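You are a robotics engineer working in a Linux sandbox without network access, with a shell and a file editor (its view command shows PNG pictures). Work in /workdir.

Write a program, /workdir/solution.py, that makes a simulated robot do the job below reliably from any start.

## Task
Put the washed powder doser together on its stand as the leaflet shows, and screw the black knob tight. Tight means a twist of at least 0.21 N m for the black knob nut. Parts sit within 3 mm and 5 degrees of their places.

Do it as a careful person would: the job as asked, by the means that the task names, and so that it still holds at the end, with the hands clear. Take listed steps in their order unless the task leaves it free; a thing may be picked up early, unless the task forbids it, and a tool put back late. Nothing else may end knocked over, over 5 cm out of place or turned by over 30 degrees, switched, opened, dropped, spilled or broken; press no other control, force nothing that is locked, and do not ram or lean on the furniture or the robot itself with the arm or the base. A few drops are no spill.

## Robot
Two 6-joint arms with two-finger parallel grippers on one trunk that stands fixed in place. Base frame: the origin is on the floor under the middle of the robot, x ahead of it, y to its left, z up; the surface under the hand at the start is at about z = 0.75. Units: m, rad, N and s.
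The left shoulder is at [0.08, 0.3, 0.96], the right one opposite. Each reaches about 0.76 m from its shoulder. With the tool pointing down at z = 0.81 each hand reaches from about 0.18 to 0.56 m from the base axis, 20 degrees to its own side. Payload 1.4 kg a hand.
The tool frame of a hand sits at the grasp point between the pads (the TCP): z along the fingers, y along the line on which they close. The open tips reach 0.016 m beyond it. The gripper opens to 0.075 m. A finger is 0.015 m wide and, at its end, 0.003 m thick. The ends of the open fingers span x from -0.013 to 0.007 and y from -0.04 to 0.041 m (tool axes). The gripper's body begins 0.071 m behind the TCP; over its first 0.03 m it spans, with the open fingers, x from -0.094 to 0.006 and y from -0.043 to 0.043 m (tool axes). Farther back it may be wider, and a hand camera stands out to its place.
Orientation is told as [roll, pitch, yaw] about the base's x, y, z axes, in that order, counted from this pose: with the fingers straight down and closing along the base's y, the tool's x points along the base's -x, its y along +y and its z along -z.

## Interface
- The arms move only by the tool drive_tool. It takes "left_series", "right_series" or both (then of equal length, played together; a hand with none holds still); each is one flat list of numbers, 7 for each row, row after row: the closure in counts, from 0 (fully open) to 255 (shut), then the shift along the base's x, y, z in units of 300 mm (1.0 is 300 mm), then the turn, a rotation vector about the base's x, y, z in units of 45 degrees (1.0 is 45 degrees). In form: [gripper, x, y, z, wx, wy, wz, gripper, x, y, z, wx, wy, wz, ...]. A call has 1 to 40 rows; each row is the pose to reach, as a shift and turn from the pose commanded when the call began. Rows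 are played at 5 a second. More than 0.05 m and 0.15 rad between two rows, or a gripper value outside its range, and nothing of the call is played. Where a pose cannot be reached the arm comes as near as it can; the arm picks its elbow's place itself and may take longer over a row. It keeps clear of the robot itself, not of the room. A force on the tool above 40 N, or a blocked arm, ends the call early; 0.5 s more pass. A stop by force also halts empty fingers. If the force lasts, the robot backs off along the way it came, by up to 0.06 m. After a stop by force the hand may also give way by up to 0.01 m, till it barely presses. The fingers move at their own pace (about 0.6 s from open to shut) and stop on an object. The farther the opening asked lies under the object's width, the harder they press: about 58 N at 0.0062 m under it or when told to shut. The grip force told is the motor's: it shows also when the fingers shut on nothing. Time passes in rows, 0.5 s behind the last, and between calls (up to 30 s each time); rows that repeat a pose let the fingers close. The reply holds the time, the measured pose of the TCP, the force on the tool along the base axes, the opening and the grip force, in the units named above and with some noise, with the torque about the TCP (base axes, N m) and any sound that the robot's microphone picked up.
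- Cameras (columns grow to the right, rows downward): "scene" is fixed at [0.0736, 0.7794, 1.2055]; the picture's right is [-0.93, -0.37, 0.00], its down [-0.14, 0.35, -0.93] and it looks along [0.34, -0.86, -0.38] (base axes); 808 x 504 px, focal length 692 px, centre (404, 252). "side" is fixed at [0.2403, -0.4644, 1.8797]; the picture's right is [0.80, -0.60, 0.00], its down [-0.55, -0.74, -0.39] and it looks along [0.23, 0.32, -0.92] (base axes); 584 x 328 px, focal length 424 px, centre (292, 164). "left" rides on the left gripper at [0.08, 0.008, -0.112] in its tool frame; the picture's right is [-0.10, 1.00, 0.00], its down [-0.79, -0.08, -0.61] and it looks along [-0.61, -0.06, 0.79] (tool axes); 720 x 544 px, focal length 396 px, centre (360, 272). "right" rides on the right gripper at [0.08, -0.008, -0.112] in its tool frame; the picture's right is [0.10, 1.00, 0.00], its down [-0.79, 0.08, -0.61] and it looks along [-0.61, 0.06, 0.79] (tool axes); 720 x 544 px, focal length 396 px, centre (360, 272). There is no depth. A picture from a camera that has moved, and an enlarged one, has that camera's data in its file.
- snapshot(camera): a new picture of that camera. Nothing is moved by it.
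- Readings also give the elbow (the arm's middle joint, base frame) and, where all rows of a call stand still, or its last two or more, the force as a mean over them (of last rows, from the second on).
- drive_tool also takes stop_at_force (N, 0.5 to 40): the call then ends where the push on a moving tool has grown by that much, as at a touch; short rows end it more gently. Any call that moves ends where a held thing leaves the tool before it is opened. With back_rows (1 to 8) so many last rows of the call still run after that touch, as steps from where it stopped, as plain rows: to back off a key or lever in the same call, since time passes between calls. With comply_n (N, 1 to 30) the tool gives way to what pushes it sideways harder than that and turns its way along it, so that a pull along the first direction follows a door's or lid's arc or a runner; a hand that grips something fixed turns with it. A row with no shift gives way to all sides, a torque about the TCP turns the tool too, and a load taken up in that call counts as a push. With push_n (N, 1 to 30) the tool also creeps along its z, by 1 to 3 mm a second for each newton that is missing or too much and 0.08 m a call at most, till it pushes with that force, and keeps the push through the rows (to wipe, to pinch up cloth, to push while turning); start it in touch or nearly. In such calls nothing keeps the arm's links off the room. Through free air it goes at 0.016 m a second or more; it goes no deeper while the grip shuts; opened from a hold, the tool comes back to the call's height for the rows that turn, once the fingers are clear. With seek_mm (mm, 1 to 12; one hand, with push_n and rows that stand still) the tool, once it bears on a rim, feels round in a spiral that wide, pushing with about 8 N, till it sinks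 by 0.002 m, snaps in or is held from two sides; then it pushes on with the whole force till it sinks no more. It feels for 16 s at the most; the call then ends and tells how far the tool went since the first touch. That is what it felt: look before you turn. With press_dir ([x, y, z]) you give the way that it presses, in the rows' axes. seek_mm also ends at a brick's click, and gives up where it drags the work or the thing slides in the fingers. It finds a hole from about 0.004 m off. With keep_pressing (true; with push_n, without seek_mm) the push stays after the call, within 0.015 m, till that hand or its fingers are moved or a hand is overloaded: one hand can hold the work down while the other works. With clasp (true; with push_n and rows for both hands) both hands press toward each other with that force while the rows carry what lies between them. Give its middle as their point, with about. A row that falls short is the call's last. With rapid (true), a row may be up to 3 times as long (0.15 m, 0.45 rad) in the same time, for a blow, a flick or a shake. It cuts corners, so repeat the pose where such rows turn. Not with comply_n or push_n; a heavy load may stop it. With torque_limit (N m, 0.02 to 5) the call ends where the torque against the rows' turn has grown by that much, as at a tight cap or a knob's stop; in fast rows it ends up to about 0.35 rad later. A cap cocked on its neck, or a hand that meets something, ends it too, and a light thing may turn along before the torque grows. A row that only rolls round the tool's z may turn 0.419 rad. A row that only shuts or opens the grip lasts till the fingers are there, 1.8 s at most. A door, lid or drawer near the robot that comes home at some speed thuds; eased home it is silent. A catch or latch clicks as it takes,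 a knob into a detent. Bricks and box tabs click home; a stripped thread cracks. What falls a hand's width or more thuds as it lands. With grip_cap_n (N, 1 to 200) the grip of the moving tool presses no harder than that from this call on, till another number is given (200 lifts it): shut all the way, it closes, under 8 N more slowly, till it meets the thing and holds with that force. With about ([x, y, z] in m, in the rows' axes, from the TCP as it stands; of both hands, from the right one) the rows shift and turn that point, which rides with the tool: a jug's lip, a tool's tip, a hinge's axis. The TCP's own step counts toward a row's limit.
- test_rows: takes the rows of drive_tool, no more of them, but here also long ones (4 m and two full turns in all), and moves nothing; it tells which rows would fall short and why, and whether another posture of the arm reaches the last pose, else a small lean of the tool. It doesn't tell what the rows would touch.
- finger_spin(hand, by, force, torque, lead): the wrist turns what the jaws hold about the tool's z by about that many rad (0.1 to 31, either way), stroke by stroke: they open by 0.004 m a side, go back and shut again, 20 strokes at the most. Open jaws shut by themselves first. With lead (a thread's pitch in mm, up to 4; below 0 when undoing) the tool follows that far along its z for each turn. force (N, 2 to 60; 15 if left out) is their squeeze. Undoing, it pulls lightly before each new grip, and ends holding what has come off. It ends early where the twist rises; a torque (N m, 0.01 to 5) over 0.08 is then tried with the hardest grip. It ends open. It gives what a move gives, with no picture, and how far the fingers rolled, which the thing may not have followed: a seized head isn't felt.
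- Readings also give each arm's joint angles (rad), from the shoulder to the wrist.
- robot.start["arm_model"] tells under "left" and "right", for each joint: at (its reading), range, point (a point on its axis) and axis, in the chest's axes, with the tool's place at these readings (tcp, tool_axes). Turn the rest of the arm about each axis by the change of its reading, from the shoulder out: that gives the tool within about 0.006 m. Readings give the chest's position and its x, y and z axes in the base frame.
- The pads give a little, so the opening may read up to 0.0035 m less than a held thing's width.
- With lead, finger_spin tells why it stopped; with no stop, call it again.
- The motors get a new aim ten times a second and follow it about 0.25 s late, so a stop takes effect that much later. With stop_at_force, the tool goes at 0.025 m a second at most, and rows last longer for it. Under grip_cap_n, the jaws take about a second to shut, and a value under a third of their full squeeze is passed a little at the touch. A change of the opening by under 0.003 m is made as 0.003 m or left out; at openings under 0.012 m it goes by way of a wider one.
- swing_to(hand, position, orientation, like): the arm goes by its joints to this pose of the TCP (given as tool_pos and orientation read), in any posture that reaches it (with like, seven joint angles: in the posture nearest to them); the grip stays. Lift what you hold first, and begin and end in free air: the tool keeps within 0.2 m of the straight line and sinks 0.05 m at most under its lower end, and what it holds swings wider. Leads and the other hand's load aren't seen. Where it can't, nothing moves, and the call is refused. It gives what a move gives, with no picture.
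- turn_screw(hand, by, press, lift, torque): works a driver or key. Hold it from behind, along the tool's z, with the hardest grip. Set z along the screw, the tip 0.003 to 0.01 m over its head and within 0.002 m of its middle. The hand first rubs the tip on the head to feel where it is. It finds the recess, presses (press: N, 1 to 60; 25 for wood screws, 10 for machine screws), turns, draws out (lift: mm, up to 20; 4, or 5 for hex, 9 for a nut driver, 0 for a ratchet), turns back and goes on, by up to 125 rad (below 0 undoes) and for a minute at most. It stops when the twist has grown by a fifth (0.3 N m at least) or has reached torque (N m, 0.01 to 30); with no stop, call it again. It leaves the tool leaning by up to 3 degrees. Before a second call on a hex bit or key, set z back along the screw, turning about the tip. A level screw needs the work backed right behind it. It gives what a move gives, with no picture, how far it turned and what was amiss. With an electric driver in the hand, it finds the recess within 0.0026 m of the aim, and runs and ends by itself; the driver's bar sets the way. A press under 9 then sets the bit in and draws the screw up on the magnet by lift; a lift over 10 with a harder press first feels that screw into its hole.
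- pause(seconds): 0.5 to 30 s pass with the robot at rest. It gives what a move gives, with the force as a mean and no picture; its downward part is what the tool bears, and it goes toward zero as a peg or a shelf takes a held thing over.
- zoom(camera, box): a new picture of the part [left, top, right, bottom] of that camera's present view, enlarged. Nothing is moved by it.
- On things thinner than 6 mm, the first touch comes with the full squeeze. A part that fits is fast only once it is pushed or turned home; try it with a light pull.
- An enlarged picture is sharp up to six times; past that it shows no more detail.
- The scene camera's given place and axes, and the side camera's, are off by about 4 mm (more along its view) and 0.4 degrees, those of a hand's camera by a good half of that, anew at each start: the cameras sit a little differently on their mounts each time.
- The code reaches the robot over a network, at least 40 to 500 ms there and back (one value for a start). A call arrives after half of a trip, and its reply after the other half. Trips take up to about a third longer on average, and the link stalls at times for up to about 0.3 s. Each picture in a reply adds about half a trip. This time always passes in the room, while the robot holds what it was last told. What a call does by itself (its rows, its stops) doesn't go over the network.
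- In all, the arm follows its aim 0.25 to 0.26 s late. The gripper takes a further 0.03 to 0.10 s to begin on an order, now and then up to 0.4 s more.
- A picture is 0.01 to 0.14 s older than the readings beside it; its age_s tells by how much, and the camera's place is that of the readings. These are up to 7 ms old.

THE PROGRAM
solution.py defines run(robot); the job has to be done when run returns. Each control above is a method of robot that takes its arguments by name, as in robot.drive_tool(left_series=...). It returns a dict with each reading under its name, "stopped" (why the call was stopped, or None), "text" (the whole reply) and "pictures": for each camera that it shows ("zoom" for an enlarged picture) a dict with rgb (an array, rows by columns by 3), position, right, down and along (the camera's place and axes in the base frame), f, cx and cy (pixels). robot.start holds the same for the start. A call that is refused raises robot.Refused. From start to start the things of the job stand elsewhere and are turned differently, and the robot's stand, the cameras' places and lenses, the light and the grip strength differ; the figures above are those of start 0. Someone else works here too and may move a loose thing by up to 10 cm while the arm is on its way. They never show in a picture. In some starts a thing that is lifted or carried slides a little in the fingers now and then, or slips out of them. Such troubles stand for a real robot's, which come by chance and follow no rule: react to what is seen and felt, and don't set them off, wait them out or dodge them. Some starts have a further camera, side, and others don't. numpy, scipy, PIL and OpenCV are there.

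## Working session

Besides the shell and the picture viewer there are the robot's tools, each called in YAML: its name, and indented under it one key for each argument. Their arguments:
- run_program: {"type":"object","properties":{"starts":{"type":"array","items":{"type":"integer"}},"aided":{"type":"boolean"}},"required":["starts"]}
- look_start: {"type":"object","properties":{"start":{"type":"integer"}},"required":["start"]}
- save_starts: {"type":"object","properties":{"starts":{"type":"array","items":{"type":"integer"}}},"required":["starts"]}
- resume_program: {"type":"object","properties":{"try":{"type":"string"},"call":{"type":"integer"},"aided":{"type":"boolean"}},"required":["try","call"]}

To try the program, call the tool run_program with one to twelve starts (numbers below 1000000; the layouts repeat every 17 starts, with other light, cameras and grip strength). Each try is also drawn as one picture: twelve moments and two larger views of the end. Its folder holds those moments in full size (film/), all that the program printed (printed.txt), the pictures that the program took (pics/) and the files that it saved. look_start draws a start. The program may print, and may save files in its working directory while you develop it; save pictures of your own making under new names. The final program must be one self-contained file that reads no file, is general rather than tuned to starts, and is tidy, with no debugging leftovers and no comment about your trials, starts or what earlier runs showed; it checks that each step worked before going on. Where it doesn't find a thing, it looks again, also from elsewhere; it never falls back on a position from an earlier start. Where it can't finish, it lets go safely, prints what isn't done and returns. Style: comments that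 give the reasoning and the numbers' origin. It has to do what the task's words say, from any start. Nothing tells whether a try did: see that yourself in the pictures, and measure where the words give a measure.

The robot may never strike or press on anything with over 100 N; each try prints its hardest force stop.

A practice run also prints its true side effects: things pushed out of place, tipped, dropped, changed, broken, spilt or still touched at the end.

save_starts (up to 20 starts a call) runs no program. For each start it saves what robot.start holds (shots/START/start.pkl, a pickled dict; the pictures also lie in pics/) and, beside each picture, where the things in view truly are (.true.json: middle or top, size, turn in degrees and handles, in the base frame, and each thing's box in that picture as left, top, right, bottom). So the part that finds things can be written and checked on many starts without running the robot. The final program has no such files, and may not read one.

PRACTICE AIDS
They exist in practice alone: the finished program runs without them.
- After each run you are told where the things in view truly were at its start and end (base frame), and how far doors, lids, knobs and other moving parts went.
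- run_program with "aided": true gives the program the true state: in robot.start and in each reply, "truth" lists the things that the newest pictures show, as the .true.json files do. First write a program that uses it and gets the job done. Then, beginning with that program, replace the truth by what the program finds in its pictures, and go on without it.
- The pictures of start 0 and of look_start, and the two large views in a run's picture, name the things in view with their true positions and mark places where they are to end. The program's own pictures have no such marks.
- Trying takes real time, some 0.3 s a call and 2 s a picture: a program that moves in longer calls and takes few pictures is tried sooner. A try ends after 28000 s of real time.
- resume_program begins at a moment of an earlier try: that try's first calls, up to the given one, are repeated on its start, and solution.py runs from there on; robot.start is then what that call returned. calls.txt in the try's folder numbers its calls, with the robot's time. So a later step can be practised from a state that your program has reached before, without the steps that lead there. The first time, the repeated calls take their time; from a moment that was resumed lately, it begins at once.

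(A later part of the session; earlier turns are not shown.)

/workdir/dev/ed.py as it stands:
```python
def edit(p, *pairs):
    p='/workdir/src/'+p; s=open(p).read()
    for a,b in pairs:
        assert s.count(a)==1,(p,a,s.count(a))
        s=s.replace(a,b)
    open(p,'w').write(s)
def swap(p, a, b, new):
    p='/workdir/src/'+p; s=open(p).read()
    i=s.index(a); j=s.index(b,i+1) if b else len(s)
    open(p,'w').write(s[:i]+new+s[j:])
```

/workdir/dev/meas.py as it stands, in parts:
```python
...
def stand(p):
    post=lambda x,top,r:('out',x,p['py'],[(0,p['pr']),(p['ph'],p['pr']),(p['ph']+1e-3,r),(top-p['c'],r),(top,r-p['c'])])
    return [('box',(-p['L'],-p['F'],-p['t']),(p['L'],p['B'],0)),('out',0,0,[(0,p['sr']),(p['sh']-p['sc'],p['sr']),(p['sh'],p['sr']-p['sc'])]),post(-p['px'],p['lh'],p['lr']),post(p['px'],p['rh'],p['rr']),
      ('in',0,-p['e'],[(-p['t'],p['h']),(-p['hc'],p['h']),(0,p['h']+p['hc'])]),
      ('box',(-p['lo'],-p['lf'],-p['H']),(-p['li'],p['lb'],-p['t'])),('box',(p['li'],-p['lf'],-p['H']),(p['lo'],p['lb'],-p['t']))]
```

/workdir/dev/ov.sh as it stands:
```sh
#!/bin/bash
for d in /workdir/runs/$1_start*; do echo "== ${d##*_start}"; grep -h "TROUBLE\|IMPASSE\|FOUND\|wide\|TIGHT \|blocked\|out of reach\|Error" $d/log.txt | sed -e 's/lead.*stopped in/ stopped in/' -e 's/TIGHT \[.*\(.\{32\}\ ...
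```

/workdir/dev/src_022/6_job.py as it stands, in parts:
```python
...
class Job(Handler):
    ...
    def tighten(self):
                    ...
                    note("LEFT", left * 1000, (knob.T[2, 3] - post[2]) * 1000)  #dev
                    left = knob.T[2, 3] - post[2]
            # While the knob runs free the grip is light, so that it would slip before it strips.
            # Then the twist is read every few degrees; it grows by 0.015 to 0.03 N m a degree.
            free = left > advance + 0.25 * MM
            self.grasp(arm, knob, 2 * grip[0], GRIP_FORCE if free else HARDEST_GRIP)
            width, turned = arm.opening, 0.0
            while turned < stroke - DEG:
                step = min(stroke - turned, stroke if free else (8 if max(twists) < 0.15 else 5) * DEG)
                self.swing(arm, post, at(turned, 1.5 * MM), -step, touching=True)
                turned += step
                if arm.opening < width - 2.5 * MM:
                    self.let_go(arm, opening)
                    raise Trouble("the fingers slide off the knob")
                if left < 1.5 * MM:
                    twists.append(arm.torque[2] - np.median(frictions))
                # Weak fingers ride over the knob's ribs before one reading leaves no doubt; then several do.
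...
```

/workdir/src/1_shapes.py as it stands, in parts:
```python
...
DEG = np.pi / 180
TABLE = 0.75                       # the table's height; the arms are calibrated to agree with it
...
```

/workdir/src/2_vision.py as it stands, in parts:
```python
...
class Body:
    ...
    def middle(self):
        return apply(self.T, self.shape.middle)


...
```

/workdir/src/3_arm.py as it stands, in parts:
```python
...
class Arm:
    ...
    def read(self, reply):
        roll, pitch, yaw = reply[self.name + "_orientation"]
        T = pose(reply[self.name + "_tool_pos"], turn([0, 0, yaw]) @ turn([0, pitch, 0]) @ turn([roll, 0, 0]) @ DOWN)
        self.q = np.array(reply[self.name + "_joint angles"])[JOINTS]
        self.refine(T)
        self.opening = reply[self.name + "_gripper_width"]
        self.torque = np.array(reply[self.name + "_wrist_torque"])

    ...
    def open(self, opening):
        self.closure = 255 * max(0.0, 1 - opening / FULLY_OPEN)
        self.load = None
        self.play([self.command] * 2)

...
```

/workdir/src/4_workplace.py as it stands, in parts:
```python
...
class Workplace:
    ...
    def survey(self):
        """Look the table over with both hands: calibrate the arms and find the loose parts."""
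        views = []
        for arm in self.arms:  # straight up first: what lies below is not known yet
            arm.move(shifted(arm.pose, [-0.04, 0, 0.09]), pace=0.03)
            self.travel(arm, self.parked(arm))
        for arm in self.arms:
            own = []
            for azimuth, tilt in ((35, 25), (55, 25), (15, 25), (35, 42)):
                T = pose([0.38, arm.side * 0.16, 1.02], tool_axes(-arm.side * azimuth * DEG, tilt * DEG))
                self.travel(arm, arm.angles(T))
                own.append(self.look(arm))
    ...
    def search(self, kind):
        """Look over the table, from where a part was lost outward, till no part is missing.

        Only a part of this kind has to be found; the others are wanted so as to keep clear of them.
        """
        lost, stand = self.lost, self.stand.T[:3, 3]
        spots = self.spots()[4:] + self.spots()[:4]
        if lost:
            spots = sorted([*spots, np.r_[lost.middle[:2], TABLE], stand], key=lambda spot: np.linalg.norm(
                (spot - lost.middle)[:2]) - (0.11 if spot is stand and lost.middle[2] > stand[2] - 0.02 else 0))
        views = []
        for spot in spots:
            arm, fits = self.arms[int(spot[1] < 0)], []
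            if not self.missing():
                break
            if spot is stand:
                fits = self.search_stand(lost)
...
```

```bash
cd /workdir && python3 - <<'EOF'
exec(open('dev/ed.py').read())
edit('6_job.py',("(8 if max(twists) < 0.15 else 5) * DEG","(6 if max(twists) < 0.12 else 3) * DEG"))
swap('4_workplace.py',"        if lost:\n            spots = sorted(","        views = []\n        for spot in spots:",'''        if lost:  # a view reaches much farther beyond its point than this side of it
            last, high = np.r_[lost.middle[:2], TABLE], lost.middle[2] > stand[2] - 0.02
            spots = sorted([*spots, last - [0.04, 0, 0], stand],
                           key=lambda spot: np.linalg.norm((spot - last)[:2]) - 0.08 * (high and spot is stand))
''')
EOF
python3 dev/build.py dev/state.py dev/r2.py; sed -n '/def search(self/,$p' src/4_workplace.py
```

```text
2237 lines
    def search(self, kind):
        """Look over the table, from where a part was lost outward, till no part is missing.

        Only a part of this kind has to be found; the others are wanted so as to keep clear of them.
        """
        lost, stand = self.lost, self.stand.T[:3, 3]
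        spots = self.spots()[4:] + self.spots()[:4]
        if lost:  # a view reaches much farther beyond its point than this side of it
            last, high = np.r_[lost.middle[:2], TABLE], lost.middle[2] > stand[2] - 0.02
            spots = sorted([*spots, last - [0.04, 0, 0], stand],
                           key=lambda spot: np.linalg.norm((spot - last)[:2]) - 0.08 * (high and spot is stand))
        views = []
        for spot in spots:
            arm, fits = self.arms[int(spot[1] < 0)], []
            if not self.missing():
                break
            if spot is stand:
                fits = self.search_stand(lost)
            elif self.face(arm, spot, arm.bearing(spot) / 2):
                views.append(self.look(arm))
                if lost and len(kind.rests):
                    fits = self.search_table(kind, views[-1])
            for likeness, body in fits if kind in self.missing() else []:
                if likeness > LIKENESS:
                    note("FOUND", kind.name, show(body.T), body.middle * 1000, likeness)  #dev
                    self.loose.append(body)
                    break
            if spot is not stand:
                self.take_stock(views[-2:])
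        self.lost = None
        if not any(part.kind is kind for part in self.loose):
            raise Impasse("the %s was not found" % kind.name)
```

run_program:
  starts: [48,49,50,51,52,53,54,55]
  aided: true

```text
start 48: the program ran to its end; ended at 890 s after 437 calls; force stops 0; side effects: none; picture: runs/026_start48/film.png
truly, at the start (base frame, m): outlet spout middle [0.359, 0.153, 0.772], turned -63.0 degrees; white wear plate middle [0.549, 0.249, 0.765], turned -44.0 degrees; blue cup wheel middle [0.442, 0.32, 0.762], turned -73.0 degrees; measuring cup middle [0.412, -0.041, 0.768], turned -90.0 degrees; measuring cup middle [0.491, -0.182, 0.768], turned -101.0 degrees; measuring cup middle [0.455, -0.293, 0.768], turned -96.0 degrees; yellow top plate middle [0.622, -0.187, 0.764], turned -102.0 degrees; powder hopper middle [0.6, -0.375, 0.791], turned -5.0 degrees; black knob nut middle [0.406, 0.091, 0.761], turned 125.0 degrees; berry powder tub middle [0.666, 0.404, 0.806], turned -82.0 degrees; orange powder tub middle [0.69, 0.282, 0.806], turned -94.0 degrees; leaflet middle [0.793, -0.254, 0.899], turned -79.0 degrees
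truly, at the end (base frame, m): outlet spout middle [0.542, 0.023, 0.821], turned -95.0 degrees; white wear plate middle [0.581, 0.031, 0.85], turned -79.0 degrees; blue cup wheel middle [0.581, 0.031, 0.855], turned -79.0 degrees; measuring cup middle [0.594, 0.068, 0.861], turned -99.0 degrees; measuring cup middle [0.608, 0.0, 0.861], turned -90.0 degrees; measuring cup middle [0.542, 0.023, 0.861], turned -65.0 degrees; yellow top plate middle [0.581, 0.031, 0.881], turned -79.0 degrees; powder hopper middle [0.62, 0.038, 0.921], turned 101.0 degrees; black knob nut middle [0.637, -0.046, 0.897], turned 106.0 degrees; berry powder tub middle [0.666, 0.404, 0.806], turned -82.0 degrees; orange powder tub middle [0.69, 0.282, 0.806], turned -94.0 degrees
DONE

start 49: the program ran to its end; ended at 870 s after 446 calls; force stops 0; side effects: none; picture: runs/026_start49/film.png
truly, at the start (base frame, m): outlet spout middle [0.425, 0.118, 0.772], turned -107.0 degrees; white wear plate middle [0.579, 0.141, 0.765], turned -56.0 degrees; blue cup wheel middle [0.513, 0.249, 0.762], turned -82.0 degrees; measuring cup middle [0.459, -0.101, 0.768], turned -122.0 degrees; measuring cup middle [0.446, -0.168, 0.768], turned -93.0 degrees; measuring cup middle [0.375, -0.284, 0.768], turned -99.0 degrees; yellow top plate middle [0.55, -0.292, 0.764], turned -108.0 degrees; powder hopper middle [0.492, -0.468, 0.791], turned 5.0 degrees; black knob nut middle [0.386, -0.064, 0.761], turned 70.0 degrees; leaflet middle [0.712, -0.396, 0.899], turned -92.0 degrees; berry powder tub middle [0.725, 0.269, 0.806], turned -94.0 degrees; orange powder tub middle [0.724, 0.144, 0.806], turned -106.0 degrees
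truly, at the end (base frame, m): outlet spout middle [0.526, -0.079, 0.821], turned -128.0 degrees; white wear plate middle [0.566, -0.079, 0.85], turned -91.0 degrees; blue cup wheel middle [0.566, -0.08, 0.855], turned -91.0 degrees; measuring cup middle [0.586, -0.114, 0.861], turned -124.0 degrees; measuring cup middle [0.587, -0.045, 0.861], turned -84.0 degrees; measuring cup middle [0.526, -0.079, 0.861], turned -78.0 degrees; yellow top plate middle [0.566, -0.079, 0.881], turned -90.0 degrees; powder hopper middle [0.607, -0.08, 0.921], turned 89.0 degrees; black knob nut middle [0.605, -0.166, 0.897], turned 42.0 degrees; leaflet middle [0.712, -0.396, 0.899], turned -92.0 degrees
DONE

start 50: the program ran to its end; ended at 1051 s after 446 calls; force stops 0; side effects: none; picture: runs/026_start50/film.png
truly, at the start (base frame, m): outlet spout middle [0.447, 0.1, 0.772], turned -57.0 degrees; white wear plate middle [0.618, 0.085, 0.765], turned -70.0 degrees; blue cup wheel middle [0.521, 0.206, 0.762], turned -92.0 degrees; measuring cup middle [0.468, -0.136, 0.768], turned -58.0 degrees; measuring cup middle [0.406, -0.308, 0.768], turned -97.0 degrees; measuring cup middle [0.431, -0.415, 0.768], turned -72.0 degrees; yellow top plate middle [0.585, -0.33, 0.764], turned -112.0 degrees; powder hopper middle [0.502, -0.5, 0.791], turned -6.0 degrees; black knob nut middle [0.486, 0.039, 0.761], turned 97.0 degrees; berry powder tub middle [0.767, 0.233, 0.806], turned -95.0 degrees; orange powder tub middle [0.762, 0.108, 0.806], turned -107.0 degrees; leaflet middle [0.735, -0.434, 0.899], turned -92.0 degrees
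truly, at the end (base frame, m): outlet spout middle [0.558, -0.109, 0.821], turned -89.0 degrees; white wear plate middle [0.599, -0.111, 0.85], turned -92.0 degrees; blue cup wheel middle [0.599, -0.111, 0.855], turned -92.0 degrees; measuring cup middle [0.62, -0.076, 0.861], turned -41.0 degrees; measuring cup middle [0.559, -0.11, 0.861], turned -81.0 degrees; measuring cup middle [0.618, -0.146, 0.861], turned -27.0 degrees; yellow top plate middle [0.598, -0.11, 0.881], turned -91.0 degrees; powder hopper middle [0.639, -0.112, 0.921], turned 88.0 degrees; black knob nut middle [0.635, -0.198, 0.897], turned 96.0 degrees; leaflet middle [0.735, -0.434, 0.899], turned -92.0 degrees
DONE

start 51: the program ran to its end; ended at 884 s after 445 calls; force stops 0; side effects: none; picture: runs/026_start51/film.png
truly, at the start (base frame, m): outlet spout middle [0.386, 0.071, 0.772], turned -69.0 degrees; white wear plate middle [0.59, 0.178, 0.765], turned -64.0 degrees; blue cup wheel middle [0.456, 0.236, 0.762], turned -83.0 degrees; measuring cup middle [0.44, -0.146, 0.768], turned -95.0 degrees; measuring cup middle [0.41, -0.291, 0.768], turned -80.0 degrees; measuring cup middle [0.423, -0.345, 0.768], turned -77.0 degrees; yellow top plate middle [0.577, -0.307, 0.764], turned -113.0 degrees; powder hopper middle [0.548, -0.474, 0.791], turned -2.0 degrees; black knob nut middle [0.457, 0.0, 0.761], turned 116.0 degrees; leaflet middle [0.73, -0.394, 0.899], turned -91.0 degrees; berry powder tub middle [0.738, 0.276, 0.806], turned -94.0 degrees; orange powder tub middle [0.737, 0.151, 0.806], turned -106.0 degrees
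truly, at the end (base frame, m): outlet spout middle [0.539, -0.072, 0.821], turned -92.0 degrees; white wear plate middle [0.579, -0.072, 0.85], turned -91.0 degrees; blue cup wheel middle [0.579, -0.072, 0.855], turned -93.0 degrees; measuring cup middle [0.601, -0.038, 0.861], turned -89.0 degrees; measuring cup middle [0.539, -0.07, 0.861], turned -53.0 degrees; measuring cup middle [0.597, -0.107, 0.861], turned -50.0 degrees; yellow top plate middle [0.58, -0.072, 0.881], turned -93.0 degrees; powder hopper middle [0.619, -0.073, 0.921], turned 89.0 degrees; black knob nut middle [0.618, -0.159, 0.897], turned 115.0 degrees; leaflet middle [0.73, -0.394, 0.899], turned -91.0 degrees
DONE

start 52: the program ran to its end; ended at 286 s after 114 calls; force stops 0; side effects: none; picture: runs/026_start52/film.png
truly, at the start (base frame, m): outlet spout middle [0.398, 0.182, 0.772], turned -79.0 degrees; white wear plate middle [0.569, 0.26, 0.765], turned -42.0 degrees; blue cup wheel middle [0.463, 0.328, 0.762], turned -70.0 degrees; measuring cup middle [0.497, -0.049, 0.768], turned -50.0 degrees; measuring cup middle [0.464, -0.157, 0.768], turned -103.0 degrees; measuring cup middle [0.532, -0.273, 0.768], turned -97.0 degrees; yellow top plate middle [0.666, -0.176, 0.764], turned -97.0 degrees; powder hopper middle [0.668, -0.37, 0.791], turned 27.0 degrees; black knob nut middle [0.505, 0.065, 0.761], turned 130.0 degrees; berry powder tub middle [0.68, 0.42, 0.806], turned -80.0 degrees; orange powder tub middle [0.709, 0.299, 0.806], turned -92.0 degrees; leaflet middle [0.834, -0.232, 0.899], turned -77.0 degrees
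truly, at the end (base frame, m): outlet spout middle [0.572, 0.035, 0.821], turned -110.0 degrees; white wear plate middle [0.561, 0.26, 0.771], turned -47.0 degrees; blue cup wheel middle [0.46, 0.33, 0.762], turned -71.0 degrees; measuring cup middle [0.497, -0.049, 0.768], turned -50.0 degrees; measuring cup middle [0.464, -0.157, 0.768], turned -103.0 degrees; measuring cup middle [0.532, -0.273, 0.768], turned -97.0 degrees; yellow top plate middle [0.666, -0.176, 0.764], turned -97.0 degrees; powder hopper middle [0.668, -0.37, 0.791], turned 27.0 degrees; black knob nut middle [0.505, 0.065, 0.761], turned 130.0 degrees; berry powder tub middle [0.68, 0.42, 0.806], turned -80.0 degrees; orange powder tub middle [0.709, 0.299, 0.806], turned -92.0 degrees
IMPASSE the white wear plate was not found

start 53: the program ran to its end; ended at 913 s after 435 calls; force stops 0; side effects: none; picture: runs/026_start53/film.png
truly, at the start (base frame, m): outlet spout middle [0.39, 0.008, 0.772], turned -117.0 degrees; white wear plate middle [0.596, 0.026, 0.765], turned -67.0 degrees; blue cup wheel middle [0.526, 0.135, 0.762], turned -98.0 degrees; measuring cup middle [0.402, -0.249, 0.768], turned -89.0 degrees; measuring cup middle [0.339, -0.374, 0.768], turned -123.0 degrees; measuring cup middle [0.364, -0.435, 0.768], turned -101.0 degrees; yellow top plate middle [0.493, -0.403, 0.764], turned -122.0 degrees; powder hopper middle [0.386, -0.537, 0.791], turned -23.0 degrees; black knob nut middle [0.389, -0.106, 0.761], turned 67.0 degrees; leaflet middle [0.63, -0.488, 0.899], turned -101.0 degrees; berry powder tub middle [0.764, 0.124, 0.806], turned -105.0 degrees
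truly, at the end (base frame, m): outlet spout middle [0.503, -0.18, 0.821], turned -140.0 degrees; white wear plate middle [0.542, -0.188, 0.85], turned -102.0 degrees; blue cup wheel middle [0.542, -0.188, 0.855], turned -102.0 degrees; measuring cup middle [0.569, -0.158, 0.861], turned -83.0 degrees; measuring cup middle [0.503, -0.18, 0.861], turned -96.0 degrees; measuring cup middle [0.554, -0.226, 0.861], turned -94.0 degrees; yellow top plate middle [0.542, -0.188, 0.881], turned -102.0 degrees; powder hopper middle [0.581, -0.197, 0.921], turned 79.0 degrees; black knob nut middle [0.564, -0.28, 0.897], turned 66.0 degrees; leaflet middle [0.63, -0.488, 0.899], turned -101.0 degrees
DONE

start 54: the program ran to its end; ended at 950 s after 432 calls; force stops 0; side effects: none; picture: runs/026_start54/film.png
truly, at the start (base frame, m): outlet spout middle [0.392, 0.041, 0.772], turned -93.0 degrees; white wear plate middle [0.611, 0.125, 0.765], turned -57.0 degrees; blue cup wheel middle [0.466, 0.24, 0.762], turned -76.0 degrees; measuring cup middle [0.459, -0.13, 0.768], turned -62.0 degrees; measuring cup middle [0.43, -0.292, 0.768], turned -101.0 degrees; measuring cup middle [0.457, -0.387, 0.768], turned -108.0 degrees; yellow top plate middle [0.578, -0.323, 0.764], turned -118.0 degrees; powder hopper middle [0.516, -0.479, 0.791], turned 5.0 degrees; black knob nut middle [0.473, -0.004, 0.761], turned 63.0 degrees; berry powder tub middle [0.759, 0.25, 0.806], turned -95.0 degrees; orange powder tub middle [0.756, 0.125, 0.806], turned -107.0 degrees
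truly, at the end (base frame, m): outlet spout middle [0.554, -0.093, 0.821], turned -122.0 degrees; white wear plate middle [0.594, -0.095, 0.85], turned -92.0 degrees; blue cup wheel middle [0.594, -0.095, 0.855], turned -92.0 degrees; measuring cup middle [0.616, -0.061, 0.861], turned -46.0 degrees; measuring cup middle [0.613, -0.13, 0.861], turned -84.0 degrees; measuring cup middle [0.555, -0.093, 0.861], turned -42.0 degrees; yellow top plate middle [0.594, -0.095, 0.881], turned -92.0 degrees; powder hopper middle [0.634, -0.096, 0.921], turned 88.0 degrees; black knob nut middle [0.631, -0.182, 0.897], turned 58.0 degrees; leaflet middle [0.738, -0.419, 0.899], turned -92.0 degrees
DONE

start 55: the program ran to its end; ended at 980 s after 474 calls; force stops 0; side effects: none; picture: runs/026_start55/film.png
truly, at the start (base frame, m): outlet spout middle [0.483, 0.1, 0.772], turned -80.0 degrees; white wear plate middle [0.56, 0.265, 0.765], turned -42.0 degrees; blue cup wheel middle [0.421, 0.337, 0.762], turned -61.0 degrees; measuring cup middle [0.442, -0.009, 0.768], turned -71.0 degrees; measuring cup middle [0.463, -0.156, 0.768], turned -86.0 degrees; measuring cup middle [0.524, -0.241, 0.768], turned -86.0 degrees; yellow top plate middle [0.636, -0.17, 0.764], turned -94.0 degrees; powder hopper middle [0.61, -0.33, 0.791], turned 21.0 degrees; black knob nut middle [0.428, 0.1, 0.761], turned 106.0 degrees; berry powder tub middle [0.672, 0.424, 0.806], turned -80.0 degrees; orange powder tub middle [0.7, 0.302, 0.806], turned -92.0 degrees; leaflet middle [0.822, -0.229, 0.899], turned -77.0 degrees
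truly, at the end (base frame, m): outlet spout middle [0.561, 0.039, 0.821], turned -75.0 degrees; white wear plate middle [0.6, 0.048, 0.85], turned -77.0 degrees; blue cup wheel middle [0.6, 0.047, 0.855], turned -77.0 degrees; measuring cup middle [0.612, 0.086, 0.861], turned -77.0 degrees; measuring cup middle [0.627, 0.018, 0.861], turned -72.0 degrees; measuring cup middle [0.562, 0.039, 0.861], turned -63.0 degrees; yellow top plate middle [0.6, 0.048, 0.881], turned -78.0 degrees; powder hopper middle [0.639, 0.057, 0.921], turned 103.0 degrees; black knob nut middle [0.658, -0.027, 0.897], turned 81.0 degrees; berry powder tub middle [0.672, 0.424, 0.806], turned -80.0 degrees; orange powder tub middle [0.7, 0.302, 0.806], turned -92.0 degrees
DONE
```

```bash
/workdir/dev/ov.sh 026
```

```text
== 48
[433 1222s] TIGHT ..0 18.0 27.0 24.0 26.0 75.0] 0.04
== 49
[176 573s] TROUBLE the measuring cup is no longer where it was seen
[180 581s] FOUND measuring cup [ 364.8 -344.4  750.2] yaw 0.1 lean 0.4 [ 364.9 -344.3  767.8] 0.84
[442 1230s] TIGHT ..0 31.0 20.0 16.0 15.0 26.0] 0.05
== 50
[62 247s] TROUBLE the white wear plate is no longer where it was seen
[442 1374s] TIGHT ..0 15.0 26.0 20.0 23.0 35.0] 0.05
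== 51
[441 1217s] TIGHT ..0 31.0 29.0 31.0 28.0 43.0] 0.06
== 52
[73 257s] TROUBLE the white wear plate slipped out of the fingers
[112 390s] IMPASSE the white wear plate was not found
== 53
[252 814s] wide 0.59 0.91 [ 575.1 -204.5  901.3] yaw -105.5 lean 1.8
[431 1254s] TIGHT ..0 19.0 20.0 25.0 34.0 49.0] 0.05
== 54
[183 638s] TROUBLE the measuring cup is no longer where it was seen
[187 647s] FOUND measuring cup [ 373.9 -459.3  751.7] yaw -0.0 lean 0.9 [ 373.9 -459.0  769.3] 0.87
[219 762s] wide 0.69 0.69 [547.8 -98.3 843.5] yaw 67.3 lean 0.7
[428 1314s] TIGHT ..0 29.0 10.0 13.0 24.0 66.0] 0.06
== 55
[272 848s] wide 0.65 0.66 [650.3 -19.6 908.5] yaw -16.3 lean 0.6
[276 857s] wide 0.67 0.66 [651.2 -16.0 903.6] yaw -15.8 lean 0.3
[280 867s] wide 0.65 0.46 [661.2  -8.8 897.0] yaw -15.8 lean 1.2
[283 872s] wide 0.66 0.65 [655.0 -14.2 898.3] yaw -15.8 lean 0.1
[286 877s] wide 0.64 0.64 [651.2 -17.3 901.3] yaw -16.0 lean 0.1
[470 1324s] TIGHT ..0 15.0 20.0  9.0 13.0 37.0] 0.07
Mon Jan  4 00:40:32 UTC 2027
```

```bash
cd /workdir; ls; ls src dev; wc -l src/*; cat src/1_shapes.py
```

```text
dev
pics
runs
shots
solution.py
src
start0
dev:
a1.py
a2.py
a3.py
a4.py
a5.py
a6.py
a7.py
build.py
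crops.py
ed.py
g1.py
g2.py
g3.py
hooks.py
kin0.py
lg.sh
m1.py
m2.py
meas.py
off.py
ov.sh
r1.py
r10.py
r2.py
r3.py
r4.py
r5.py
r6.py
r7.py
r8.py
r9.py
src_016
src_021
src_022
state.py
t1.py
t10.py
t11.py
t12.py
t13.py
t14.py
t15.py
t16.py
t17.py
t18.py
t19.py
t2.py
t20.py
t21.py
t22.py
t23.py
t24.py
t25.py
t26.py
t3.py
t4.py
t5.py
t6.py
t7.py
t8.py
t9.py
util.py

src:
1_shapes.py
2_vision.py
3_arm.py
4_workplace.py
5_handling.py
6_job.py
   369 src/1_shapes.py
   398 src/2_vision.py
   285 src/3_arm.py
   441 src/4_workplace.py
   259 src/5_handling.py
   375 src/6_job.py
  2127 total
"""Put the powder doser together on its stand and screw the black knob tight.

The leaflet's order is: spout, white wear plate, blue wheel, three cups, yellow top plate,
hopper, knob.  The fits have about 0.25 mm of play and 1 mm chamfers, while the arms' readings
are millimetres and degrees off.  So all is done by sight: models of the parts are fitted to the
edges in the hand cameras' pictures, one hand watching while the other one puts a part in.

Units are m, rad and N, except in the parts' drawings, which are in mm.  A pose is a 4 x 4 matrix.
"""
import collections
import contextlib
import copy
import functools
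import itertools

import cv2
import numpy as np
from scipy.spatial import ConvexHull

MM = 1e-3
DEG = np.pi / 180
TABLE = 0.75                       # the table's height; the arms are calibrated to agree with it
UP = np.array([0.0, 0.0, 1.0])
DOWN = np.diag([-1.0, 1.0, -1.0])  # the tool's axes at orientation [0, 0, 0]


class Trouble(Exception):
    """A try has failed; the next one may do better."""


class Impasse(Exception):
    """The job can't be finished."""


# ---------------------------------------------------------------------------------------- poses

def turn(vector):
    return cv2.Rodrigues(np.asarray(vector, float))[0]


def turn_vector(R):
    """Inverse of turn(); cv2's own rounds tiny turns to zero."""
    axis = np.array([R[2, 1] - R[1, 2], R[0, 2] - R[2, 0], R[1, 0] - R[0, 1]]) / 2
    sine, cosine = np.linalg.norm(axis), (np.trace(R) - 1) / 2
    if sine < 1e-4:
        return axis if cosine > 0 else cv2.Rodrigues(np.ascontiguousarray(R))[0].ravel()
    return axis / sine * np.arctan2(sine, cosine)


def pose(position=(0, 0, 0), R=None):
    T = np.eye(4)
    T[:3, 3] = position
    if R is not None:
        T[:3, :3] = R
    return T


def upright(position, yaw=0.0):
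    return pose(position, turn(UP * yaw))


def spin(yaw):
    return upright((0, 0, 0), yaw)


def inverse(T):
    return pose(-T[:3, :3].T @ T[:3, 3], T[:3, :3].T)


def apply(T, points):
    return points @ T[:3, :3].T + T[:3, 3]


def shifted(T, shift):
    return pose(T[:3, 3] + shift, T[:3, :3])


def nudged(T, step):
    """T shifted by step[:3] and turned about its own origin by step[3:], both in base axes."""
    return pose(T[:3, 3] + step[:3], turn(step[3:]) @ T[:3, :3])


def step_between(start, end):
    return np.r_[end[:3, 3] - start[:3, 3], turn_vector(end[:3, :3] @ start[:3, :3].T)]


def yaw_of(T):
    """The turn about the vertical that is left when the lean is taken out."""
    return np.arctan2(T[1, 0] - T[0, 1], T[0, 0] + T[1, 1])


def lean_of(T):
    return np.arccos(np.clip(T[2, 2], -1, 1))


def wrapped(angle, period=2 * np.pi):
    return (angle + period / 2) % period - period / 2


def heading(azimuth):
    return np.array([np.cos(azimuth), np.sin(azimuth), 0.0])


def tool_axes(azimuth, tilt):
    """Fingers closing level, pointing toward azimuth and tilted up from straight down."""
    return turn(UP * azimuth) @ turn([0, -tilt, 0]) @ DOWN


def cross(a, b):
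    """np.cross along the last axis, without its overhead."""
    return a[..., [1, 2, 0]] * b[..., [2, 0, 1]] - a[..., [2, 0, 1]] * b[..., [1, 2, 0]]


# --------------------------------------------------------------------------------------- shapes

class Shape:
    """A solid made of upright turned pieces, bores through them, and convex blocks.

    A turned piece or bore is (x, y, [(z, radius), ...]); a block is a list of corners.
    The solid's visible edges are its rings, its boxes' edges, the given lines and its outline.
    """
    PITCH = 0.5 * MM  # spacing of the points kept along an edge

    def __init__(self, turned=(), bores=(), boxes=(), blocks=(), lines=()):
        cones, runs = [], []
        for sign, pieces in ((1, turned), (-1, bores)):
            for x, y, profile in pieces:
                cones += [(x, y, z0, z1, r0, r1, sign / MM)
                          for (z0, r0), (z1, r1) in zip(profile, profile[1:]) if z1 > z0]
                runs += [self.ring(x * MM, y * MM, z * MM, r * MM) for z, r in profile]
        self.cones = np.array(cones, float).reshape(-1, 7) * MM
        blocks, lines = list(blocks), list(lines)
        for low, high in boxes:
            corners = np.array(list(itertools.product(*zip(low, high))))
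            blocks.append(corners)
            lines += [(a, b) for a, b in itertools.combinations(corners, 2) if np.sum(a != b) == 1]
        self.blocks = [np.unique(ConvexHull(np.array(b) * MM).equations.round(7), axis=0) for b in blocks]
        self.runs = runs + [self.line(np.array(a) * MM, np.array(b) * MM) for a, b in lines]
        corners = [np.array(b) * MM for b in blocks] + [points for points, _ in self.runs]
        low, high = np.vstack(corners).min(0), np.vstack(corners).max(0)
        self.middle, self.extent, self.height = (low + high) / 2, np.linalg.norm(high - low) / 2, high[2]
        self.points = np.vstack([points[::12] for points, _ in self.runs] or corners)

    @classmethod
    def ring(cls, x, y, z, radius):
        count = int(2 * np.pi * radius / cls.PITCH)
        angle = np.arange(count) * 2 * np.pi / count
        c, s = np.cos(angle), np.sin(angle)
        return np.c_[x + radius * c, y + radius * s, z + 0 * c], np.c_[-s, c, 0 * c]

    @classmethod
    def line(cls, a, b):
        length = np.linalg.norm(b - a)
        count = max(1, int(length / cls.PITCH))
        return a + np.outer((np.arange(count) + 0.5) / count, b - a), np.tile((b - a) / length, (count, 1))

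    def edges(self, eye, spacing):
        """Points and tangents on all edges as they lie for this eye, hidden ones included."""
        runs = list(self.runs)
        for x, y, z0, z1, r0, r1, sign in self.cones:
            if sign < 0 or z1 - z0 < 3 * MM:
                continue
            away = np.hypot(eye[0] - x, eye[1] - y)
            grazing = (r0 + (r1 - r0) / (z1 - z0) * (eye[2] - z0)) / max(away, MM)
            if abs(grazing) < 1:
                for side in (-1, 1):
                    out = heading(np.arctan2(eye[1] - y, eye[0] - x) + side * np.arccos(grazing))
                    runs.append(self.line([x, y, z0] + r0 * out, [x, y, z1] + r1 * out))
        stride = max(1, round(spacing / self.PITCH))
        return tuple(np.vstack([run[k][stride // 2::stride] for run in runs]) for k in (0, 1))

    def thickness(self, points, eye):
        """How much of the solid lies between each point and the eye."""
        way = eye - points
        length = np.linalg.norm(way, axis=1)
        way = way / length[:, None]
        way[np.abs(way) < 1e-9] = 1e-9
        total = np.zeros(len(points))
        if len(self.cones):
            x, y, z0, z1, r0, r1, sign = self.cones.T[:, :, None]
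            (px, py, pz), (dx, dy, dz) = points.T, way.T
            slope = (r1 - r0) / (z1 - z0)
            radius, growth = r0 + slope * (pz - z0), slope * dz
            a = dx * dx + dy * dy - growth ** 2
            a[np.abs(a) < 1e-12] = 1e-12
            b = (px - x) * dx + (py - y) * dy - radius * growth
            root = np.sqrt(np.maximum(b * b - a * ((px - x) ** 2 + (py - y) ** 2 - radius ** 2), 0))
            first, last = -b / a - root / np.abs(a), -b / a + root / np.abs(a)
            # A ray steeper than the cone's flank stays inside it toward the cone's wide end.
            enter = np.where(a > 0, first, np.where(growth > 0, last, -np.inf))
            leave = np.where(a > 0, last, np.where(growth > 0, np.inf, first))
            ends = (z0 - pz) / dz, (z1 - pz) / dz
            enter = np.maximum(np.maximum(enter, np.minimum(*ends)), 0)
            leave = np.minimum(np.minimum(leave, np.maximum(*ends)), length)
            total += (sign * np.maximum(leave - enter, 0)).sum(0)
        for planes in self.blocks:
            rate = way @ planes[:, :3].T
            rate[np.abs(rate) < 1e-9] = 1e-9
            reach = -(points @ planes[:, :3].T + planes[:, 3] + 1e-6) / rate
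            enter = np.maximum(np.where(rate < 0, reach, 0).max(1), 0)
            leave = np.minimum(np.where(rate > 0, reach, np.inf).min(1), length)
            total += np.maximum(leave - enter, 0)
        return total

    def clearance(self, points):
        """Each point's distance from the solid with its bores filled; below 0 inside."""
        least = np.inf
        outer = self.cones[self.cones[:, 6] > 0]
        if len(outer):
            x, y, z0, z1, r0, r1, _ = outer.T[:, :, None]
            px, py, pz = points.T
            aside = np.hypot(px - x, py - y) - (r0 + (r1 - r0) * np.clip((pz - z0) / (z1 - z0), 0, 1))
            above = np.maximum(z0 - pz, pz - z1)
            least = (np.hypot(np.maximum(aside, 0), np.maximum(above, 0))
                     + np.minimum(np.maximum(aside, above), 0)).min(0)
        for planes in self.blocks:
            least = np.minimum(least, (points @ planes[:, :3].T + planes[:, 3]).max(1))
        return least


def chamfered_bore(x, y, radius, low, high, chamfer=1.0):
    return x, y, [(low, radius + chamfer), (low + chamfer, radius), (high - chamfer, radius),
                  (high, radius + chamfer)]


# The drawings were measured by fitting them to enlarged pictures (good to about 0.1 mm).
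# A part's origin is the middle of its underside.  The stand's is the foot of its spindle, with
# x to the right and y to the rear as the leaflet shows it.
STAND_HEIGHT = 85 * MM
CUP_HOLES = [(0.0, -40.0), (34.64, 20.0), (-34.64, 20.0)]  # on a circle of 40 mm, one in front
STAND = Shape(
    turned=[(0, 0, [(0, 5), (56.1, 5), (57.5, 3.6)]),
            (-86, 40, [(0, 9), (45.5, 9), (45.5, 4), (58, 4), (59.3, 2.7)]),
            (86, 40, [(0, 9), (45.5, 9), (45.5, 3.7), (62.5, 3.7)])],
    bores=[chamfered_bore(0, -40, 12.25, -8, 0)],
    boxes=[((-102, -70, -8), (102, 70, 0)),
           ((-102, -60, -85), (-94, 60, -8)), ((94, -60, -85), (102, 60, -8))])
# The stand is fixed to a table in a corner of the room.  In its frame these are the table's left
# front corner and, on the right and behind, the walls (good to 15 mm).
TABLE_SPAN = np.array([(-430, -245), (570, 210)]) * MM
# Behind the stand the leaflet leans back and the powder tubs stand; the hands keep out of there.
BACKDROP = Shape(blocks=[[(x, y, z) for x in (40, 650) for y, z in ((88, -85), (185, 225), (260, 225), (260, -85))],
                         list(itertools.product((-650, 40), (103, 260), (-85, 32)))])


class Kind:
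    """A kind of part: its shape, how it is held and how it goes onto the stand (all in mm).

    face:   height and radii of rings on its top, by which it is looked for
    grips:  radius of the round that is gripped, height of the fingertips, top of that round
    seat:   where its origin ends up on the stand
    entry:  how far above the seat it first meets what it fits on or in
    period: the turn after which it looks the same; None if it is round
    key:    how far from its axis it has to fit on something, so that its turn matters
    rests:  the leans (degrees, about its x) at which its outline lets it lie when it has toppled
    """

    def __init__(self, name, shape, face, grips, seat, entry, period=None, key=0, rests=()):
        self.name, self.shape, self.period, self.key = name, shape, period, key * MM
        self.rests = np.array(rests) * DEG
        self.girth = shape.cones[:, 4:6].max()
        self.face = face[0] * MM, np.array(face[1]) * MM
        self.grips, self.seat, self.entry = np.array(grips) * MM, np.array(seat) * MM, entry * MM

    def resting(self, place, lean=0.0, yaw=0.0, roll=0.0):
        """Its pose when it stands or lies with its middle over this place on the table."""
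        R = turn(UP * yaw) @ turn([lean, 0, 0]) @ turn(UP * roll)
        return pose(place - R @ self.shape.middle * [1, 1, 0] - UP * (self.shape.points @ R[2]).min(), R)


SPOUT = Kind(
    "outlet spout",
    Shape(turned=[(0, 0, [(0, 10.7), (1.3, 12), (36, 12), (36, 17), (43, 17), (44, 16)])],
          bores=[(0, 0, [(0, 10), (34, 10), (44, 11.9)])]),
    face=(44, [11.9, 16.5]), grips=[(17, 34.5, 43)], seat=(0, -40, -36), entry=36, rests=[82, 180])
WHITE = Kind(
    "white wear plate",
    Shape(turned=[(0, 0, [(0, 64), (8, 64), (8, 12), (28.6, 12), (30, 10.6)])],
          bores=[(0, 0, [(0, 5.25), (30, 5.25)]), chamfered_bore(0, -40, 17.45, 0, 8)]),
    face=(8, [64]), grips=[(12, 11.5, 28)], seat=(0, 0, 0), entry=57.5, period=2 * np.pi, key=40)
WHEEL = Kind(
    "blue cup wheel",
    Shape(turned=[(0, 0, [(0, 62), (12, 62), (12, 18), (23.4, 18)])],
          bores=[(0, 0, [(0, 12.2), (23.4, 12.2)])] + [chamfered_bore(*c, 13.25, 0, 12) for c in CUP_HOLES]),
    face=(12, [62]), grips=[(18, 13.5, 23.4)], seat=(0, 0, 8), entry=22, period=2 * np.pi / 3, key=15)
CUP = Kind(
    "measuring cup",
    Shape(turned=[(0, 0, [(0, 11.6), (1.4, 13), (11.6, 13), (11.6, 16), (23.6, 16), (23.6, 13),
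                          (33.8, 13), (35.2, 11.6)])],
          bores=[(0, 0, [(0, 10.25), (35.2, 10.25)])]),
    face=(35.2, [10.25, 12.3]), grips=[(16, 13.5, 23.6), (13, 25, 33.8)], seat=(0, 0, 8.4), entry=11.6,
    rests=[90])
YELLOW = Kind(
    "yellow top plate",
    Shape(turned=[(0, 0, [(0, 62), (12, 62), (12, 14), (28, 14)])],
          bores=[(0, 0, [(0, 5.2), (28, 5.2)])] + [chamfered_bore(*c, 13.35, 0, 12, 1.2) for c in CUP_HOLES]),
    face=(12, [62]), grips=[(14, 14.5, 28)], seat=(0, 0, 32), entry=25.5, period=2 * np.pi / 3, key=40)
HOPPER = Kind(
    "powder hopper",
    Shape(turned=[(0, 0, [(6, 15.5), (18, 15.5), (52, 36), (82, 36)])],
          bores=[(0, 0, [(52, 34.8), (82, 34.8)])] + [chamfered_bore(x, 0, 4.25, 0, 6, 0.85) for x in (-86, 86)],
          boxes=[((-100, -18, 0), (100, 18, 6))]),
    face=(82, [35.4]), grips=[(36, 50, 82)], seat=(0, 40, 45.2), entry=17, period=np.pi, key=86,
    rests=[71, 180])
KNOB = Kind(
    "black knob nut",
    Shape(turned=[(0, 0, [(0, 8.6), (9, 8.6), (9, 15.8), (21, 15.8), (22, 14.8)])],
          bores=[(0, 0, [(0, 4.1), (22, 4.1)])]),
    face=(22, [15.3]), grips=[(16, 6, 21), (16, 9, 21)], seat=(86, 40, 58.4), entry=4.1, rests=[90, 47, 180])
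THREAD = 7.25 * MM  # the knob's seat is where its thread begins; it is screwed down this far from there
LEAD = 1.25 * MM    # for each turn: M8
ORDER = [SPOUT, WHITE, WHEEL, CUP, CUP, CUP, YELLOW, HOPPER, KNOB]


# The hand, in its tool frame (mm), from the robot's data and from pictures of it.  Each finger
# is a triangular plate, straight on the camera's side (+x) and thickening toward its root.
FULLY_OPEN = 75 * MM
FINGER_SECTIONS = [(16, -5, 3), (-12, -28, 7), (-54, -75, 24), (-71, -94, 26)]  # z, far x, thickness
FINGER_BACK = 7                                                                # near x
HAND_BOXES = [((-94, -43, -85), (8, 43, -54)),     # slides
              ((-74, -30, -200), (-14, 30, -85)),  # motors
              ((-14, -9, -128), (80, 9, -117))]    # the camera's stalk
CAMERA_CUBE = [(89 + dx, y, -121 + dz) for y in (-20, 20) for dx, dz in ((16, 2), (-2, 16), (-16, -2), (2, -16))]


def finger_blocks(opening, margin=0.0):
    blocks = []
    for side in (-1, 1):
        sections = [[(x, side * (opening / MM / 2 + y), z + margin * (z > 0))
                     for x in (far - margin, FINGER_BACK + margin) for y in (-margin / 2, thick + margin)]
                    for z, far, thick in FINGER_SECTIONS]
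        blocks += [a + b for a, b in zip(sections, sections[1:])]
    return blocks


@functools.lru_cache(None)
def hand_shape(opening):
    """What the hand hides in a picture, with a margin for its own uncertain place."""
    boxes = [list(itertools.product(*zip(*box))) for box in HAND_BOXES[:2]]
    return Shape(blocks=finger_blocks(opening, margin=1.5) + boxes)


@functools.lru_cache(None)
def hand_points(opening):
    """Points along the hand's edges, for keeping it clear of things."""
    points = []
    boxes = [list(itertools.product(*zip(*box))) for box in HAND_BOXES]
    for blocks, pitch in ((finger_blocks(opening), 6), (boxes + [CAMERA_CUBE], 16)):
        for corners in blocks:
            for a, b in itertools.combinations(np.array(corners, float), 2):
                points.append(np.linspace(a, b, 2 + int(np.linalg.norm(b - a) / pitch)))
    points = np.vstack(points)
    return points[np.unique((points / 3).round(), axis=0, return_index=True)[1]] * MM


def finger_outline(opening):
    """The fingers' outline as their own camera sees it, averaged over many camera mountings."""
    lines = []
    for side in (-1, 1):
        y = opening / MM / 2
        for path in ([(-9.4, y, 9), (-19.1, y, -3), (-26.5, y, -15), (-34.8, y, -27)],
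                     [(7.3, y + 3, 9), (7.3, y + 5.2, -3), (7.3, y + 6.9, -13), (7.3, y + 11.8, -25),
                      (7.3, y + 17.7, -39), (7.3, y + 23.4, -53)],
                     [(5.3, y, 14.3), (-2.7, y, 14.3)], [(6.3, y + 0.5, 14.6), (6.3, y + 2.5, 14.6)]):
            path = np.array(path) * [1, side, 1]
            lines += list(zip(path, path[1:]))
    return Shape(lines=lines)
```

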